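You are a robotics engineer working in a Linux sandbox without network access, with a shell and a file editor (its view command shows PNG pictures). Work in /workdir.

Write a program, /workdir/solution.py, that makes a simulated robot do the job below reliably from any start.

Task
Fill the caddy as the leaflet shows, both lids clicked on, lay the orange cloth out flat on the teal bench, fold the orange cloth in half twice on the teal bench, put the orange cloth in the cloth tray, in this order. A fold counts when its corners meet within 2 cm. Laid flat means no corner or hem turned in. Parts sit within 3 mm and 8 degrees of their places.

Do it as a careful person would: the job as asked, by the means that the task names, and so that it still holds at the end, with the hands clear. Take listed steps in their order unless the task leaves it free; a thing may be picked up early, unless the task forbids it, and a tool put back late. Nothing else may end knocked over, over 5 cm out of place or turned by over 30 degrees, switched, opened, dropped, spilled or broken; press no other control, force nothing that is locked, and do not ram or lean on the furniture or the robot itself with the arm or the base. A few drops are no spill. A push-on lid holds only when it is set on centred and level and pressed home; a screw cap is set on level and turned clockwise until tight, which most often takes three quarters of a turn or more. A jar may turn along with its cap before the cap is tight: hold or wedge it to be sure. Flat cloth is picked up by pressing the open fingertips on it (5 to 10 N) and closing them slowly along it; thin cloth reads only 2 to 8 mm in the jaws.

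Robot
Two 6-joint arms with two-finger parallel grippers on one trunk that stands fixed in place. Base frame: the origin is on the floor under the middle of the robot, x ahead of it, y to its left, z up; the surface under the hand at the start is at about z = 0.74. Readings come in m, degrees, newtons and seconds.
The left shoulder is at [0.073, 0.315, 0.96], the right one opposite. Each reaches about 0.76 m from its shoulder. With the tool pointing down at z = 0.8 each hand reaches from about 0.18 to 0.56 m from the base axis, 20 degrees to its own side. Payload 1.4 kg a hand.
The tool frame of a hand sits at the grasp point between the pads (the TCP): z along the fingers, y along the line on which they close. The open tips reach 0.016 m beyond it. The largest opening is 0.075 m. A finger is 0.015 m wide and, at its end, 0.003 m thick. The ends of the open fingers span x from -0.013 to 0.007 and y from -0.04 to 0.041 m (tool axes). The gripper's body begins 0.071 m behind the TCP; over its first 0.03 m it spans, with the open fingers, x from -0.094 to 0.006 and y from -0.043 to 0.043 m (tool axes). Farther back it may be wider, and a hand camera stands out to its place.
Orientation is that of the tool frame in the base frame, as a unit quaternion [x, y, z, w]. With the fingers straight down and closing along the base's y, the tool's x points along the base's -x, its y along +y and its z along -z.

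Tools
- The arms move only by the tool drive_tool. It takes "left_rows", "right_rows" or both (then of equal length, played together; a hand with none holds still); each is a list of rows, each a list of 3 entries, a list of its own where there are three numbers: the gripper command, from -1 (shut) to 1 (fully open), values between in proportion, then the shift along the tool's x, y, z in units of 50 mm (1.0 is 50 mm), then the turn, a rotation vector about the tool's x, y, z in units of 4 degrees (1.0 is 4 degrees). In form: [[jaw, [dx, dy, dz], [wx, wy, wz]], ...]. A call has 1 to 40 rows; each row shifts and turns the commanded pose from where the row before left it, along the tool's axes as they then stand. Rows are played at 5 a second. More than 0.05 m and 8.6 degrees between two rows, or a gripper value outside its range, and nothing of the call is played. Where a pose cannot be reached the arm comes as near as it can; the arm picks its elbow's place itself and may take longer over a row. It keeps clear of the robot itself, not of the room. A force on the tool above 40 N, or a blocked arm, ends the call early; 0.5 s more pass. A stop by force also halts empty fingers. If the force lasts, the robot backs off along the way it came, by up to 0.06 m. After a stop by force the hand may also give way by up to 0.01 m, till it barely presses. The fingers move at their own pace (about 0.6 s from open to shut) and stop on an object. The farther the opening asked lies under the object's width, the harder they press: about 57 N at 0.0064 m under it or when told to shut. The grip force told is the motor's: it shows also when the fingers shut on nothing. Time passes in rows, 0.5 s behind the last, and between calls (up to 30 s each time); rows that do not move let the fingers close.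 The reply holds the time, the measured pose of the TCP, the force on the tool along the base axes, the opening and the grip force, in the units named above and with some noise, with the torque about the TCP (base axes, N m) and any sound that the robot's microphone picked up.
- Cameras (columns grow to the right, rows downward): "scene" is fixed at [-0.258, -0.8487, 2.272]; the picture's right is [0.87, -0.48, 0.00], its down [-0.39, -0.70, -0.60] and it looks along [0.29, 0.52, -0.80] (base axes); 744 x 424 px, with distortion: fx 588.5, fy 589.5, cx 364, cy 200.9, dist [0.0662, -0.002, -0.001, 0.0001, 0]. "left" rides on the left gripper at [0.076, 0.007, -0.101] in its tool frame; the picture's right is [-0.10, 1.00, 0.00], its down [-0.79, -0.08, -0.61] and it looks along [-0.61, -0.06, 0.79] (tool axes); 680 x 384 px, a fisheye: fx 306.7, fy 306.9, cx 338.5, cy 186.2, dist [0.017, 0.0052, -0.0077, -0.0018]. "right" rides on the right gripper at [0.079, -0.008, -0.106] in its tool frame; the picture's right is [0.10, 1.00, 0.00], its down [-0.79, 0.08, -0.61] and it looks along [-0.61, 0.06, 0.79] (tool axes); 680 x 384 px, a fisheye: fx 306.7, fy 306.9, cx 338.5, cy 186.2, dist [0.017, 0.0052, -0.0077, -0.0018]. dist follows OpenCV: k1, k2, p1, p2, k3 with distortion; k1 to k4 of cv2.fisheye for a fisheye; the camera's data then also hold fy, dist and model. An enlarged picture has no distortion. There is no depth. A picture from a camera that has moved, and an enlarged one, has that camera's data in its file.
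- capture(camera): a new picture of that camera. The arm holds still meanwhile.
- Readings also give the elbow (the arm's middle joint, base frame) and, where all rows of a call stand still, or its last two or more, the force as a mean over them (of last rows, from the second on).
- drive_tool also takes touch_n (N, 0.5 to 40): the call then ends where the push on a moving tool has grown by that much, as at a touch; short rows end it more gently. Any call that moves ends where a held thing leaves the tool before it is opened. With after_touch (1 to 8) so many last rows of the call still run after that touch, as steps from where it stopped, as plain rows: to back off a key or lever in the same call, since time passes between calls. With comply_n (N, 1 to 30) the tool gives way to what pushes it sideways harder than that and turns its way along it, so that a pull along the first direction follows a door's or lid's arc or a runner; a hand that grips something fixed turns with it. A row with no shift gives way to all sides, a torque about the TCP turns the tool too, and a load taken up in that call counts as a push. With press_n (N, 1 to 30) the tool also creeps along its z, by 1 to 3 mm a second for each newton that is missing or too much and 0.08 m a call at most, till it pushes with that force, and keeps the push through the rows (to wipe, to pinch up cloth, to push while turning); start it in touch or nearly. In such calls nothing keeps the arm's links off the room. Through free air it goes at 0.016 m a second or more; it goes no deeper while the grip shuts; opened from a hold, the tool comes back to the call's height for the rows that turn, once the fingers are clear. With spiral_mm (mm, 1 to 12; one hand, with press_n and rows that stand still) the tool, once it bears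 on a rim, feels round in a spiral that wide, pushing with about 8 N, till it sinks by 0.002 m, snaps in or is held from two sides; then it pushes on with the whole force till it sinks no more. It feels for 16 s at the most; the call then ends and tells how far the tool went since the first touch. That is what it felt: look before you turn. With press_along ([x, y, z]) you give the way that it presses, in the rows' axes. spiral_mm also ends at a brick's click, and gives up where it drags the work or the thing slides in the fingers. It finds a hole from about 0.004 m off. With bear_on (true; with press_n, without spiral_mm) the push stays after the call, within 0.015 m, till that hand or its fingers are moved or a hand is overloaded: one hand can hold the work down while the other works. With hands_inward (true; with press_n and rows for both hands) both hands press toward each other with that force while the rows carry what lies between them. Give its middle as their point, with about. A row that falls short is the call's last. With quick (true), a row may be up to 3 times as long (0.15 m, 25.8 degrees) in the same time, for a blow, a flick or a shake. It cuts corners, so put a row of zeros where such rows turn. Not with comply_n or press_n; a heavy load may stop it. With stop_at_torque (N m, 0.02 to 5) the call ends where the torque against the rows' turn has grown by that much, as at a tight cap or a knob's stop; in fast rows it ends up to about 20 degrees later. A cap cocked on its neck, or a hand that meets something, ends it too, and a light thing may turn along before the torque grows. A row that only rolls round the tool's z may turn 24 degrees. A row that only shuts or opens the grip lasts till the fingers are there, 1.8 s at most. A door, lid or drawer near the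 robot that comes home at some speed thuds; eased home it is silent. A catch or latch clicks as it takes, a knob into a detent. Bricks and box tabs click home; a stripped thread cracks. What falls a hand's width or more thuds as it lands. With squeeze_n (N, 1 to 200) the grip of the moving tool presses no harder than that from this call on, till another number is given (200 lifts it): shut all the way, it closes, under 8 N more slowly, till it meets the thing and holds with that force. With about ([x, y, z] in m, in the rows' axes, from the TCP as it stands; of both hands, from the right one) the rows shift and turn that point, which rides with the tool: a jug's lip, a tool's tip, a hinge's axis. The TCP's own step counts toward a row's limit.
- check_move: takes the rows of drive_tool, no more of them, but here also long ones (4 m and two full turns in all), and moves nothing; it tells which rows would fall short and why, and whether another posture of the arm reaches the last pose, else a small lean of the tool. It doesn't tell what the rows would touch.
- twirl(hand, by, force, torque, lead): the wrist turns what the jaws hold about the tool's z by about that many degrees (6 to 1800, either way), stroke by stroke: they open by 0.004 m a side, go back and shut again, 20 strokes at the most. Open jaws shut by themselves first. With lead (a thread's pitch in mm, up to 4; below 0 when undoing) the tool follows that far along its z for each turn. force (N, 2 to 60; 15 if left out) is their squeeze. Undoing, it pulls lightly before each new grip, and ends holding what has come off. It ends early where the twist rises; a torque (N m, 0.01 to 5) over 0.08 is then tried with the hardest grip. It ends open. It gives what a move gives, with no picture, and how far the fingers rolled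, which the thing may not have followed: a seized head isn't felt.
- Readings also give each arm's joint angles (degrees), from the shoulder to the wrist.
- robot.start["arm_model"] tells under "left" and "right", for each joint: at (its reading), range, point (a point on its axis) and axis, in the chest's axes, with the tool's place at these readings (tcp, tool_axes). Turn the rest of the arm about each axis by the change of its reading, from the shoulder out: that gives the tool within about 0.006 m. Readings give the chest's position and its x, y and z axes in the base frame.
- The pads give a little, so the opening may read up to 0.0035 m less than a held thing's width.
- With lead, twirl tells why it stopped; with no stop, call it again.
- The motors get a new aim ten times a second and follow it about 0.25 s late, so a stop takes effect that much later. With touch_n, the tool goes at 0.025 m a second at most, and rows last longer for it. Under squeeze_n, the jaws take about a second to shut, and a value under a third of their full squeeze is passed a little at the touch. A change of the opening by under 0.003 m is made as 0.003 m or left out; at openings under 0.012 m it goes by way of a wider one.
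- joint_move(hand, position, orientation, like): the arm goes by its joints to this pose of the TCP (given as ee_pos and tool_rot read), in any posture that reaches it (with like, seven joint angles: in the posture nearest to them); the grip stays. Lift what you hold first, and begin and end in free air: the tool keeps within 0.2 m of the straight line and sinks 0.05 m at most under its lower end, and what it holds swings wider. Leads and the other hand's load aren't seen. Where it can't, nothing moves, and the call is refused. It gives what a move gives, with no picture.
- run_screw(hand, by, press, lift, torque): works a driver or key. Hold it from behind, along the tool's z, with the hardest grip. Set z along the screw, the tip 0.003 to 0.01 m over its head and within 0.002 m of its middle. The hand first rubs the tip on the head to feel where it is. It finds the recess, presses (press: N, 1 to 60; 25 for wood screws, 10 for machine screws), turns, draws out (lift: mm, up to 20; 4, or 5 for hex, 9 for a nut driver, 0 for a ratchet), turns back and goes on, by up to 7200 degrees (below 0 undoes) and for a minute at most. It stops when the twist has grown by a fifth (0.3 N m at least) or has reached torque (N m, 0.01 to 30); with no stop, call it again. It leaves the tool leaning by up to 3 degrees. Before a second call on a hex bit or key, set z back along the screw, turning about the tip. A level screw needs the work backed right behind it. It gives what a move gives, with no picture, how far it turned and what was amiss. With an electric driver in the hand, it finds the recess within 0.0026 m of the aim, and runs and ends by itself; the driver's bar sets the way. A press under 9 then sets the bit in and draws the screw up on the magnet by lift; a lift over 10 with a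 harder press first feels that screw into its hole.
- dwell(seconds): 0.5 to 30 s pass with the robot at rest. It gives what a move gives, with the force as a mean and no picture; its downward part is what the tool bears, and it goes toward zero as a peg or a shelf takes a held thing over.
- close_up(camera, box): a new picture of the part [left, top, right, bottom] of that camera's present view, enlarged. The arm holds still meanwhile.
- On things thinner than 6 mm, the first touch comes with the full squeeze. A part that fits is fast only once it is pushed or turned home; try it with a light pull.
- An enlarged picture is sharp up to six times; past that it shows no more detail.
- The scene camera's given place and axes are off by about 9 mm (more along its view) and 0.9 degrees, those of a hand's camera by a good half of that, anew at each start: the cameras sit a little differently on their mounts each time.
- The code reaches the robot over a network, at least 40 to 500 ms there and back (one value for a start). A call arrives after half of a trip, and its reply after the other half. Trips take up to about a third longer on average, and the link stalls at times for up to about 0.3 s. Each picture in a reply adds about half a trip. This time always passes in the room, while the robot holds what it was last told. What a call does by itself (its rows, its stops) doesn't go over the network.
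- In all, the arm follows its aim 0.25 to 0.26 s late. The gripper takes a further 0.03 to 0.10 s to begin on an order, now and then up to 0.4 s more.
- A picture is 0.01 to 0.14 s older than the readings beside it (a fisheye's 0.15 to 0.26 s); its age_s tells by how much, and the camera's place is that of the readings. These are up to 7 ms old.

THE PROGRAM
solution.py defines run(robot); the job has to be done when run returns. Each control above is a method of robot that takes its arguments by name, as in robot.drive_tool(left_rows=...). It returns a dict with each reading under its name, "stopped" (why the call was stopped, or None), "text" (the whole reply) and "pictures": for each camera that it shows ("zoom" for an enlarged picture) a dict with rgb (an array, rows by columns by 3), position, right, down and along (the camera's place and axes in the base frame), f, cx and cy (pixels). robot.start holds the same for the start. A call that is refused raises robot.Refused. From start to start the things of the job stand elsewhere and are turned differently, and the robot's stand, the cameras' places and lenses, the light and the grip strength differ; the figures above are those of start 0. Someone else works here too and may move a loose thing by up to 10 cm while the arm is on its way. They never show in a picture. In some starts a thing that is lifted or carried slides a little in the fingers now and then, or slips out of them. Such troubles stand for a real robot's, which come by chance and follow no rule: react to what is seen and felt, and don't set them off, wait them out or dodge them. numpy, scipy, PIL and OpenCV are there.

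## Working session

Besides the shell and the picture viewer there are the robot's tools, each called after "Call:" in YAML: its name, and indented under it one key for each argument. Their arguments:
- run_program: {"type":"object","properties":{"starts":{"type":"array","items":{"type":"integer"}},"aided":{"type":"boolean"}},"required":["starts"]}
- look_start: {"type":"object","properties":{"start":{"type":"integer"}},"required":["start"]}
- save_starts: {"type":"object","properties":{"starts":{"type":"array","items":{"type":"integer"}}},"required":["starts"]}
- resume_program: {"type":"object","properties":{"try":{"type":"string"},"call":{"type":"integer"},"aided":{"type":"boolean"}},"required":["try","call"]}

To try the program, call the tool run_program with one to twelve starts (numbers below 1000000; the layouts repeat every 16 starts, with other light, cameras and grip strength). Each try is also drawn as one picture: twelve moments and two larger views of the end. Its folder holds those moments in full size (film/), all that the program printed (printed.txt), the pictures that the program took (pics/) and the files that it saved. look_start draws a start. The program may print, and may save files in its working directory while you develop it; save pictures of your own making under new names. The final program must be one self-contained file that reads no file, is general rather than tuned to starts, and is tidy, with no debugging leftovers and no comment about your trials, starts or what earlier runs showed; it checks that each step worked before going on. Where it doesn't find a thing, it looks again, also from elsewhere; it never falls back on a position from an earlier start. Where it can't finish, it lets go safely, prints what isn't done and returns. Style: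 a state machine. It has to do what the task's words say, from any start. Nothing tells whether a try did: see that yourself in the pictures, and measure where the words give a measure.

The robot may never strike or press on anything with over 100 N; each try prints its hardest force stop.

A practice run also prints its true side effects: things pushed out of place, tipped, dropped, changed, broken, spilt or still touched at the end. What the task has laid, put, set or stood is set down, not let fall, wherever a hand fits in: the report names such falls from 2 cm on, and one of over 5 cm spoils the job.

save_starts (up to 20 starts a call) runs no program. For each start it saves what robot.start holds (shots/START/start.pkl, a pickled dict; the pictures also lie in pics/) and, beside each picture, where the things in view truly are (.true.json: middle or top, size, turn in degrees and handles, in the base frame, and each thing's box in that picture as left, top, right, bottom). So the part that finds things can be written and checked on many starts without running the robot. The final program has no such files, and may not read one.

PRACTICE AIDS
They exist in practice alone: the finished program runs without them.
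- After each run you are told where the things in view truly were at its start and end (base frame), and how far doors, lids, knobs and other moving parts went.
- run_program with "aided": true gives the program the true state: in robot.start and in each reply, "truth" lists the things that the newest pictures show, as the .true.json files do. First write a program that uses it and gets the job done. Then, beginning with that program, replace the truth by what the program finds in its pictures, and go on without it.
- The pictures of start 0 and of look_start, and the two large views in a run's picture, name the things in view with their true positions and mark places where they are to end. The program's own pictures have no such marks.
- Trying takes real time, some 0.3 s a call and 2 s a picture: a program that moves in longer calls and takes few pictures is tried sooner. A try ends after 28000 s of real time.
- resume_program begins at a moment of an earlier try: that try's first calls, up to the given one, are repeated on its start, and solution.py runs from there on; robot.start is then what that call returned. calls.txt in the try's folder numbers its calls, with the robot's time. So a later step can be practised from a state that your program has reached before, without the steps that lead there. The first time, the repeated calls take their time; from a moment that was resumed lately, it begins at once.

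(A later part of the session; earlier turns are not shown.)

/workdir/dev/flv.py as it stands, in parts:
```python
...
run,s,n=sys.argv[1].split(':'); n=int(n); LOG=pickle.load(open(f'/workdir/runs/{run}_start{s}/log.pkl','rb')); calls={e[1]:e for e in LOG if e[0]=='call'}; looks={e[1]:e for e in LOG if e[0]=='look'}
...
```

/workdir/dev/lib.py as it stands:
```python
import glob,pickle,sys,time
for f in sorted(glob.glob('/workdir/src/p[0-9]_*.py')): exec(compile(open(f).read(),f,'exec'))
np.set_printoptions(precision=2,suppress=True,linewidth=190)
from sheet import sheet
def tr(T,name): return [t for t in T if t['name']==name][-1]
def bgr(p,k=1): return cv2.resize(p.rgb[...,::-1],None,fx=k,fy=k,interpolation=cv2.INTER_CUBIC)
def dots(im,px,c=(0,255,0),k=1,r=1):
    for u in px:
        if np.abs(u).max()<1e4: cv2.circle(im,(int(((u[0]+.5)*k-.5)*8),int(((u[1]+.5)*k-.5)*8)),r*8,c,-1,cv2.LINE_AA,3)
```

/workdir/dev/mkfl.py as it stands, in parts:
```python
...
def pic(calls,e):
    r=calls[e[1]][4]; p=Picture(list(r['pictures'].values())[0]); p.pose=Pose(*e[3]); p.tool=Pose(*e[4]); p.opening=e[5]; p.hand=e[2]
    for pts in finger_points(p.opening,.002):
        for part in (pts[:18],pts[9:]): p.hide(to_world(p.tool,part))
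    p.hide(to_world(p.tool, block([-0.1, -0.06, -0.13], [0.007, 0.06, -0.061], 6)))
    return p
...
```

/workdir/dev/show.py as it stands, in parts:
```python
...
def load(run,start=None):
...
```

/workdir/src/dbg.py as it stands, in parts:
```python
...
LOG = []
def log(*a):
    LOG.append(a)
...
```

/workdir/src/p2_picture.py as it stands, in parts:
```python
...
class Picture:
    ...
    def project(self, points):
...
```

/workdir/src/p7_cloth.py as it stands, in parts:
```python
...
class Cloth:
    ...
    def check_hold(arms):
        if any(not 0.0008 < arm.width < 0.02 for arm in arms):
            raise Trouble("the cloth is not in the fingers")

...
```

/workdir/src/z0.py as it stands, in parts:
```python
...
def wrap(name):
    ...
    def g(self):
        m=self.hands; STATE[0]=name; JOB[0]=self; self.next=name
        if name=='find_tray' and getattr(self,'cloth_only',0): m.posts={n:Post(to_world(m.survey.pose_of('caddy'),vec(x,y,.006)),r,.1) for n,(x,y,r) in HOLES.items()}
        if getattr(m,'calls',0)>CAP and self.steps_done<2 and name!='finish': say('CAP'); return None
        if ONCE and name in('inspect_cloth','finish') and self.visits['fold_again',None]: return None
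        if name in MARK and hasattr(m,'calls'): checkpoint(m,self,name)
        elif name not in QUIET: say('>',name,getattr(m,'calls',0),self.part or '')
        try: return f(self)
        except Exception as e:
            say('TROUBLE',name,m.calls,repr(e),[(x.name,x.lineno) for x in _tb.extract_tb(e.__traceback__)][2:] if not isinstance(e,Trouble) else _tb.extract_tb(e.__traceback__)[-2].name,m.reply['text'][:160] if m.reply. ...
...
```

```bash
cd /workdir/runs; for d in 109_*; do echo "== $d"; grep -E "tucks|TROU|checkpoint.*(spread|fold|shake)|see (packet|tray)|shut w|CAP|EXC" $d/say.txt | sed 's/, /,/g; s/checkpoint //; s/ t=0//; s/Trouble//; s/the cloth is not in the fingers/NOT/; s/_cloth//; s/A0\.[0-9]* U.*open 0\.[0-9]*//' | cut -c1-130 | awk '/tucks|^see/{printf "\n%s",$0; next}{printf " | %s",$0} END{print ""}'; done
```

```text
== 109_start196
 | 38 spread | 61 spread
  tucks 120 [0] keen0132 [120,100] blunt [-1,6,1,-2] in [-3,2,-8,-2] z [6,1,1,10] -21/-0 13/-0
  tucks 158 [] keen0132 [117,100,102,99] blunt [-1,5,-2,-1] in [-1,2,-10,-1] z [7,1,1,10] -10/19 5/16 | 158 fold_once | 173 fold_again t=344
see packet 203  top 12 MAX 8 xy 5 [[-1,-2,1],[0,-3,7],[1,2,8],[-1,2,6]]
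see packet 228  top 12 MAX 8 xy 5 [[-1,-2,1],[0,-3,7],[1,2,8],[-1,2,6]] |   shut w2.0 -2/-0/13 | TROUBLE take_packet 241 ('not all layers are in the fingers') take_packet 
see packet 251  top 24 MAX 13 xy 13 [[1,-1,1],[-1,-9,6],[2,5,8],[-2,5,7]] |   shut w4.8 1/-0/13
see tray 273  top 26 MAX 22 xy 21 [[0,7,5],[1,-14,12],[0,3,13],[-2,3,12]]
see tray 301  top 24 MAX 22 xy 21 [[0,7,5],[3,-14,11],[0,3,14],[-2,3,12]]
== 109_start200
 | 38 spread | 61 spread | 83 spread
  tucks 124 [2] keen0132 [] blunt [4,0,14,2] in [7,-1,16,-1] z [9,6,2,1] -55/10 55/10
  tucks 161 [2] keen0132 [107,104,106,141] blunt [5,-3,9,0] in [3,-7,5,-4] z [1,5,3,1] -9/20 7/20
  tucks 200 [2] keen0132 [109,102,117,135] blunt [5,-1,8,-1] in [3,-8,5,-5] z [1,4,1,1] -9/21 7/16 | 200 spread
  tucks 256 [2] keen0132 [] blunt [1,-2,14,-1] in [5,-7,10,-4] z [1,6,1,1] -55/10 55/10 | TROUBLE drag 256 ('the left hand finds no room at [0.577 0.114 0.741]') _s2 
  tucks 272 [3,2] keen0132 [116,110,129,143] blunt [1,-1,12,1] in [4,-7,8,-4] z [1,6,1,1] -9/20 8/15 | TROUBLE drag 272 ('the left hand finds no room at [0.574 0.113 0.741]') _s2 
  tucks 290 [3,2] keen0132 [113,109,123,146] blunt [2,-1,13,-1] in [5,-6,8,-4] z [1,6,1,1] -9/19 8/16 | CAP
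== 109_start207
 | 43 spread | 66 spread
  tucks 127 [] keen0132 [105,91,110,118] blunt [3,-3,1,1] in [0,-4,-4,-6] z [4,4,1,1] -8/19 8/21 | 127 fold_once | TROUBLE fold_once 137 ('the cloth has bunched at the fingers') _c 
  tucks 186 [] keen0132 [107,94,105,115] blunt [1,1,2,4] in [-1,-3,-4,-2] z [4,4,1,1] -7/14 9/20 | 186 fold_once | 203 fold_again t=421
see packet 234  top 18 MAX 18 xy 18 [[3,-2,1],[0,8,7],[-1,-11,4],[-1,5,1]]
see packet 258  top 20 MAX 20 xy 20 [[4,-4,1],[-2,11,6],[-2,-10,3],[-1,3,1]] |   shut w12.4 -0/-1/12
see tray 280  top 24 MAX 15 xy 15 [[2,3,5],[1,-1,11],[-2,-8,9],[-1,7,5]]
see tray 311  top 24 MAX 15 xy 15 [[2,3,5],[1,-1,11],[-2,-8,9],[-1,7,5]]
== 109_start210
 | 48 spread | 73 spread | 100 spread | 121 spread | TROUBLE spread 130 ('NOT') shut  | 143 spread | 165 spread
  tucks 210 [] keen0132 [99,93,100,89] blunt [-1,4,1,-2] in [-8,-2,-4,-7] z [1,1,1,1] -10/21 6/15 | 210 fold_once | 227 fold_again t=609
see packet 256  top 15 MAX 10 xy 10 [[3,-5,2],[-3,1,5],[-1,5,4],[1,-1,2]]
see packet 283  top 17 MAX 14 xy 14 [[4,-7,2],[-4,4,3],[-2,6,2],[2,-3,2]] |   shut w7.7 1/-1/13
see tray 303  top 27 MAX 9 xy 8 [[3,-2,5],[-5,-2,10],[-2,4,10],[3,0,6]]
see tray 323  top 26 MAX 9 xy 9 [[4,-2,5],[-5,-2,9],[-2,4,9],[4,0,6]]
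== 109_start212
 | 38 spread | 61 spread
  tucks 126 [] keen0132 [97,106,110,75] blunt [3,3,0,4] in [-2,-3,-2,-4] z [1,2,10,1] -10/21 7/15 | 126 fold_once | 142 fold_again t=339
see packet 172  top 17 MAX 9 xy 8 [[0,1,1],[0,0,9],[1,4,1],[-1,-4,2]]
see packet 199  top 16 MAX 11 xy 10 [[0,-1,1],[-2,4,8],[1,3,1],[-1,-6,2]] |   shut w3.1 -2/-1/12 | TROUBLE take_packet 212 ('not all layers are in the fingers') take_packet 
see packet 222  top 17 MAX 13 xy 10 [[2,-5,1],[-2,5,9],[1,4,1],[0,-5,2]] |   shut w8.8 -2/-0/12
see tray 243  top 18 MAX 12 xy 9 [[1,3,5],[2,-6,14],[-1,3,6],[-2,1,6]]
see tray 266  top 18 MAX 10 xy 7 [[1,2,5],[1,-5,14],[-1,3,6],[-2,1,6]]
== 109_start216
 | 38 spread | 64 shake_out | 88 spread | 109 spread | 130 spread | 152 spread | 176 spread | 214 spread | TROUBLE spread 237 ('NOT') shut  | 248 spread | CAP
== 109_start223
 | 41 spread | 66 spread
  tucks 122 [0] keen0132 [142,103] blunt [4,-1,5,-2] in [8,-2,1,-8] z [13,5,1,2] -13/-0 21/0 | TROUBLE drag 122 ('the left hand finds no room at [0.564 0.18  0.741]') _s2 
  tucks 136 [0] keen0132 [146,96] blunt [4,-1,7,-3] in [8,-5,2,-8] z [13,5,1,2] -13/0 21/-0 | TROUBLE drag 136 ('the left hand finds no room at [0.565 0.18  0.741]') _s2 
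  tucks 150 [0] keen0132 [143,99] blunt [4,-1,7,-3] in [8,-6,2,-8] z [13,5,1,2] -13/0 20/0 | 150 spread | TROUBLE spread 158 ('the left hand finds no room at [0.562 0.17  0.755]') _s2  | 171 spread | TROUBLE spread 182 ('NOT') shut  | 193 spread | 215 spread
  tucks 260 [3] keen0132 [98,118,122,73] blunt [0,9,10,-7] in [10,7,-1,-1] z [1,3,2,10] -8/15 8/14
  tucks 299 [] keen0132 [110,119,119,84] blunt [-2,8,1,-6] in [5,7,-1,-3] z [1,3,4,10] -7/14 9/21 | CAP
== 109_start226
 | 40 spread | 65 spread
  tucks 126 [3] keen0132 [88,92,125,112] blunt [-2,2,4,6] in [-4,2,-5,9] z [1,1,1,1] -11/20 5/15
  tucks 165 [3] keen0132 [90,95,130,112] blunt [-1,2,4,3] in [-5,-3,-5,-4] z [1,1,1,1] -11/21 5/15 | 165 spread
  tucks 238 [] keen0132 [96,95,119,108] blunt [-4,1,4,7] in [-5,2,-6,10] z [1,1,1,1] -11/15 5/16 | 238 fold_once | TROUBLE fold_once 248 ('the cloth has bunched at the fingers') _c 
  tucks 298 [] keen0132 [100,95,121,109] blunt [-3,4,5,8] in [-4,2,-4,12] z [2,1,1,1] -11/15 5/16 | 298 fold_once | 314 fold_again t=635
see packet 341  top 18 MAX 31 xy 31 [[8,-7,1],[4,0,5],[6,-2,3],[-19,9,1]]
see packet 366  top 18 MAX 31 xy 31 [[8,-7,1],[4,1,4],[6,-2,2],[-19,9,1]] |   shut w10.6 -1/-1/13
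see tray 387  top 25 MAX 42 xy 42 [[3,9,6],[10,-8,6],[11,-13,5],[-23,13,5]]
see tray 412  top 24 MAX 42 xy 42 [[2,8,6],[10,-8,6],[11,-13,5],[-23,13,5]]
== 109_start228
 | 38 spread | 63 spread
  tucks 118 [3] keen0132 [] blunt [-2,6,-2,24] in [-3,7,-6,43] z [9,1,1,1] -54/10 55/10 | 118 spread
  tucks 188 [] keen0132 [121,90,101,97] blunt [-5,-3,2,4] in [-2,-3,-7,-7] z [8,1,1,1] -10/21 5/16 | 188 fold_once | TROUBLE fold_once 198 ('the cloth has bunched at the fingers') _c 
  tucks 249 [] keen0132 [112,91,105,98] blunt [-2,2,3,4] in [-3,0,-5,-4] z [8,1,1,1] -11/21 5/15 | 249 fold_once | 266 fold_again t=569
see packet 295  top 13 MAX 9 xy 9 [[2,-5,1],[-3,0,3],[0,4,1],[1,1,1]]
see packet 320  top 16 MAX 13 xy 13 [[3,-7,1],[-5,5,1],[1,3,1],[2,-1,1]] |   shut w11.9 0/-1/13
see tray 341  top 19 MAX 9 xy 8 [[3,-1,5],[-5,-1,8],[-1,-1,7],[3,2,5]]
see tray 362  top 18 MAX 7 xy 7 [[3,-2,5],[-4,0,8],[0,-1,7],[3,2,5]]
== 109_start232
 | 40 spread | 65 spread | 90 spread | TROUBLE spread 99 ('NOT') shut  | 146 spread
  tucks 201 [0] keen0132 [133,107] blunt [3,4,2,-2] in [8,-1,-3,-2] z [12,1,1,14] -22/-1 12/-0
  tucks 237 [0] keen0132 [133,106] blunt [-2,1,4,-2] in [4,-4,-1,-3] z [12,1,1,9] -21/1 13/-0 | 237 spread
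  tucks 277 [0] keen0132 [136,104] blunt [3,4,3,-7] in [5,-3,0,-3] z [12,1,1,11] -18/-1 16/-0 | CAP
== 109_start239
 | 39 spread | 61 spread | 82 spread
  tucks 146 [3] keen0132 [103,111,122,112] blunt [-4,-1,0,9] in [-5,1,-5,0] z [4,4,1,1] -8/15 9/20
  tucks 185 [] keen0132 [99,107,113,104] blunt [-4,-1,-1,7] in [-6,0,-4,-2] z [3,4,1,1] -7/15 9/20 | 185 fold_once | TROUBLE fold_once 196 ('the cloth has bunched at the fingers') _c 
  tucks 248 [] keen0132 [100,106,113,105] blunt [-3,2,-2,7] in [-5,1,-6,1] z [3,4,1,1] -8/16 8/15 | 248 fold_once | 263 fold_again t=547
see packet 293  top 32 MAX 16 xy 14 [[2,-9,1],[-7,-3,9],[5,6,1],[2,6,1]]
see packet 319  top 33 MAX 18 xy 16 [[2,-10,1],[-10,1,9],[5,4,1],[2,4,1]] |   shut w6.5 -4/0/14
see tray 341  top 32 MAX 19 xy 18 [[4,-5,5],[-12,-2,14],[5,4,6],[3,3,5]]
see tray 372  top 32 MAX 18 xy 17 [[4,-5,5],[-12,-1,13],[5,4,6],[3,3,5]]
== 109_start242
 | 40 spread | 64 spread | TROUBLE spread 78 ('NOT') swing  | 91 spread | 113 spread
  tucks 154 [0] keen0132 [] blunt [16,4,6,2] in [34,-1,0,-6] z [1,1,1,1] -55/10 55/10
  tucks 188 [0] keen0132 [135,110] blunt [1,4,1,2] in [6,0,-3,-5] z [1,1,1,1] -21/-0 12/-0
  tucks 227 [] keen0132 [91,111,114,98] blunt [-2,2,2,4] in [-7,-3,-8,-3] z [1,1,1,1] -10/21 5/16 | 227 fold_once | TROUBLE fold_once 237 ('the cloth has bunched at the fingers') _c 
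  tucks 286 [] keen0132 [92,109,111,100] blunt [5,3,4,3] in [-1,-2,-5,-4] z [1,1,1,1] -11/20 5/15 | 286 fold_once | 303 fold_again t=617
see packet 332  top 16 MAX 11 xy 11 [[5,-3,4],[-4,4,6],[-1,2,6],[0,-2,4]]
see packet 359  top 17 MAX 15 xy 15 [[6,-5,5],[-5,7,5],[-1,2,5],[1,-4,4]] |   shut w12.4 0/-2/12
see tray 379  top 18 MAX 7 xy 7 [[4,0,13],[-3,-1,13],[-2,0,13],[1,1,13]]
see tray 398  top 18 MAX 7 xy 7 [[4,1,13],[-3,-1,13],[-2,0,12],[1,1,12]]
```

```bash
cd /workdir/runs; for s in 196 207 239 212 228; do echo "== $s"; awk '/see tray/{p=1} p' 109_start$s/say.txt | grep "  top" | sed 's/, /,/g' | awk '{printf "%s %s h%s %s | ", $4,$6,$8,(NR==1?$9:"")} END{print ""}'; done; for s in 207 226 228 239 242; do echo "== $s"; grep -E "flaps|pinch.*-9[0-9]/.*-9[0-9]/" 109_start$s/say.txt| sed 's/, /,/g'; done; grep -E "far |drop|seen" 109_start226/say.txt | tail -12 | sed 's/, /,/g'; cd ../dev; cat > kv.py <<'E'
from mkfl import *
import subprocess
if len(sys.argv)>2:
    ps=[subprocess.run(['python3','kv.py',a]) for a in sys.argv[1:]]
    ims=[cv2.imread('/tmp/k_%s.png'%a) for a in sys.argv[1:]]; ims+=[ims[0]*0]*(-len(ims)%4)
    cv2.imwrite('/workdir/v/b.png',np.vstack([np.hstack(ims[i:i+4]) for i in range(0,len(ims),4)])); sys.exit()
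s,at,k=sys.argv[1].split(':'); LOG=pickle.load(open(f'/workdir/runs/109_start{s}/log.pkl','rb')); calls={e[1]:e for e in LOG if e[0]=='call'}; looks={e[1]:e for e in LOG if e[0]=='look'}
_,n,o,t=[e for e in LOG if e[0]=='keen' and int(at)-8<e[1]<=int(at)][int(k)]
p=pic(calls,looks[n]); u=p.project(t).astype(int); raw=np.pad(p.rgb,((60,60),(60,60),(0,0)))[u[1]+15:u[1]+105,u[0]+15:u[0]+105,::-1]
im=np.full((160,160,3),255,np.uint8); v=np.int32((t[:2]-o)[:,::-1]*1700+80); cv2.polylines(im,[v],True,(0,0,255)); cv2.putText(im,sys.argv[1],(2,12),0,.4,(0,0,0))
cv2.imwrite('/tmp/k_%s.png'%sys.argv[1],np.hstack([cv2.resize(raw,(160,160),interpolation=cv2.INTER_CUBIC),im]))
E
python3 kv.py 226:126:2 226:165:2 226:298:2 226:298:3 239:146:2 196:120:0 200:200:3 223:122:0 232:237:0 242:188:0 207:127:3 223:260:2 & python3 flv.py 109:207:136 109:228:197 109:242:236 109:226:308; wait
```

```text
== 196
-36/0 [-30,-51,9] h3.0 [[0,3,5],[1,-19,12],[0,-1,13],[-2,-1,12]] | -35/-0 [-31,-41,7] h4.2  | -35/-0 [-31,-37,7] h4.0  | -35/-0 [-31,-33,7] h5.0  | -35/-0 [-31,-29,7] h4.8  | -35/-0 [-31,-26,7] h5.5  | -35/-0 [-31,-21,7] h6.0  | -35/-0 [-31,-18,7] h8.5  | 
== 207
-36/0 [-24,-54,11] h3.0 [[3,-2,5],[2,-5,11],[-1,-13,9],[0,2,5]] | -35/0 [-25,-44,9] h3.5  | -35/0 [-26,-40,9] h4.0  | -35/-0 [-27,-36,8] h4.0  | -35/-0 [-28,-31,8] h5.0  | -35/-0 [-30,-27,7] h4.5  | -35/-0 [-31,-24,7] h5.5  | -35/-0 [-31,-19,6] h5.0  | -35/-0 [-32,-15,6] h6.5  | 
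== 239
-36/-0 [-25,-53,11] h0.0 [[-3,-7,5],[-19,-4,14],[-2,2,6],[-4,1,5]] | -36/-0 [-26,-43,10] h2.2  | -36/-0 [-26,-40,10] h2.2  | -36/-0 [-27,-36,9] h2.5  | -37/-0 [-27,-33,9] h3.2  | -37/-0 [-29,-29,8] h3.0  | -37/-1 [-29,-25,8] h3.2  | -37/-1 [-29,-21,8] h3.5  | -37/-1 [-30,-17,8] h4.0  | -37/-1 [-31,-13,7] h3.5  | 
== 212
-36/-0 [-27,-52,9] h-1.0 [[2,1,5],[3,-8,14],[0,1,6],[-1,-1,6]] | -35/-1 [-29,-41,7] h0.5  | -35/-1 [-31,-38,5] h0.5  | -35/-1 [-30,-33,5] h2.3  | -35/-1 [-30,-30,4] h5.7  | 
== 228
-36/-0 [-34,-47,8] h2.3 [[3,-1,5],[-5,-1,8],[-1,-1,7],[3,2,5]] | -35/-0 [-33,-38,6] h3.0  | -35/-1 [-34,-33,5] h3.5  | -35/-1 [-34,-29,5] h4.0  | -35/-1 [-33,-25,5] h7.5  | 
== 207
  flaps l 137 w8.4 [[-135,18,4],[125,17,1]]
  flaps l 198 w1.8 [[-136,17,4],[142,7,1]]
  flaps r 199 w1.8 [[-139,-12,5],[140,-20,1]]
== 226
  flaps l 248 w2.3 [[-141,15,1],[123,-1,1]]
  flaps l 309 w1.7 [[-139,11,1],[125,1,1]]
  flaps r 310 w1.7 [[-135,-21,1],[140,-13,1]]
== 228
  flaps l 198 w8.3 [[-133,23,7],[121,13,1]]
  flaps l 261 w1.8 [[-138,18,9],[138,14,1]]
  flaps r 262 w1.8 [[-140,-12,1],[138,-21,1]]
== 239
  flaps l 195 w3.2 [[-140,7,3],[139,9,1]]
  flaps r 196 w2.3 [[-98,-21,4],[139,-20,1]]
  flaps l 258 w1.7 [[-135,12,3],[142,8,1]]
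  flaps r 259 w2.9 [[-124,-19,4],[139,-22,1]]
== 242
  flaps l 237 w9.6 [[-122,17,1],[149,11,1]]
  flaps l 298 w1.8 [[-136,16,1],[139,9,1]]
  flaps r 299 w1.8 [[-137,-15,1],[140,-23,1]]
  drop 56 l 3/-8/-0 w2.3 [297,33,763] r 68/13/-0 w2.3 [295,-126,766]
  drop 78 l -0/-1/-1 w3.0 [293,65,763] r 60/-0/-0 w3.0 [294,-163,764]
  drop 190 l -43/1/-1 w2.3 [296,75,768] r 44/1/-1 w1.7 [299,-173,767]
  drop 312 l -90/0/0 w1.7 [337,92,748]
  far 320 held [65,115,10] 63/2/-35 cam [162,154,340] [[146,151,1],[196,61,2],[197,62,1],[136,142,2]]
     seen 320 [149,150]
  far 325 held [29,140,23] 82/-0/-35 cam [162,153,341] [[146,151,2],[167,128,2],[169,127,1],[120,160,1]]
     seen 325 [169,128]
  far 328 held [20,149,24] 82/-0/-35 cam [162,153,341] [[146,151,2],[156,151,3],[158,149,1],[119,163,0]]
     seen 328 [158,150]
  drop 330 r 82/-0/-34 w1.7 [345,93,763]
  drop 380 r -1/-0/10 w3.0 [424,-418,758]Traceback (most recent call last):
  File "/workdir/dev/flv.py", line 8, in <module>
    p=pic(calls,looks[n]); tip=on_bench(stance_of(p.tool).tip); outward=90 if p.hand=='left' else -90
                ~~~~~^^^
KeyError: 136
Traceback (most recent call last):
  File "/workdir/dev/flv.py", line 8, in <module>
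    p=pic(calls,looks[n]); tip=on_bench(stance_of(p.tool).tip); outward=90 if p.hand=='left' else -90
                ~~~~~^^^
KeyError: 197
Traceback (most recent call last):
  File "/workdir/dev/flv.py", line 8, in <module>
    p=pic(calls,looks[n]); tip=on_bench(stance_of(p.tool).tip); outward=90 if p.hand=='left' else -90
                ~~~~~^^^
KeyError: 236
Traceback (most recent call last):
  File "/workdir/dev/flv.py", line 8, in <module>
    p=pic(calls,looks[n]); tip=on_bench(stance_of(p.tool).tip); outward=90 if p.hand=='left' else -90
                ~~~~~^^^
KeyError: 308
[ WARN:0@2.380] global loadsave.cpp:275 findDecoder imread_('/tmp/g_109:207:136.png'): can't open/read file: check file path/integrity
[ WARN:0@2.380] global loadsave.cpp:275 findDecoder imread_('/tmp/g_109:228:197.png'): can't open/read file: check file path/integrity
[ WARN:0@2.380] global loadsave.cpp:275 findDecoder imread_('/tmp/g_109:242:236.png'): can't open/read file: check file path/integrity
[ WARN:0@2.380] global loadsave.cpp:275 findDecoder imread_('/tmp/g_109:226:308.png'): can't open/read file: check file path/integrity
Traceback (most recent call last):
  File "/workdir/dev/flv.py", line 5, in <module>
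    ims=[cv2.imread('/tmp/g_%s.png'%a) for a in sys.argv[1:]]; w=max(i.shape[1] for i in ims)
                                                                 ~~~^^^^^^^^^^^^^^^^^^^^^^^^^
  File "/workdir/dev/flv.py", line 5, in <genexpr>
    ims=[cv2.imread('/tmp/g_%s.png'%a) for a in sys.argv[1:]]; w=max(i.shape[1] for i in ims)
                                                                     ^^^^^^^
AttributeError: 'NoneType' object has no attribute 'shape'
```

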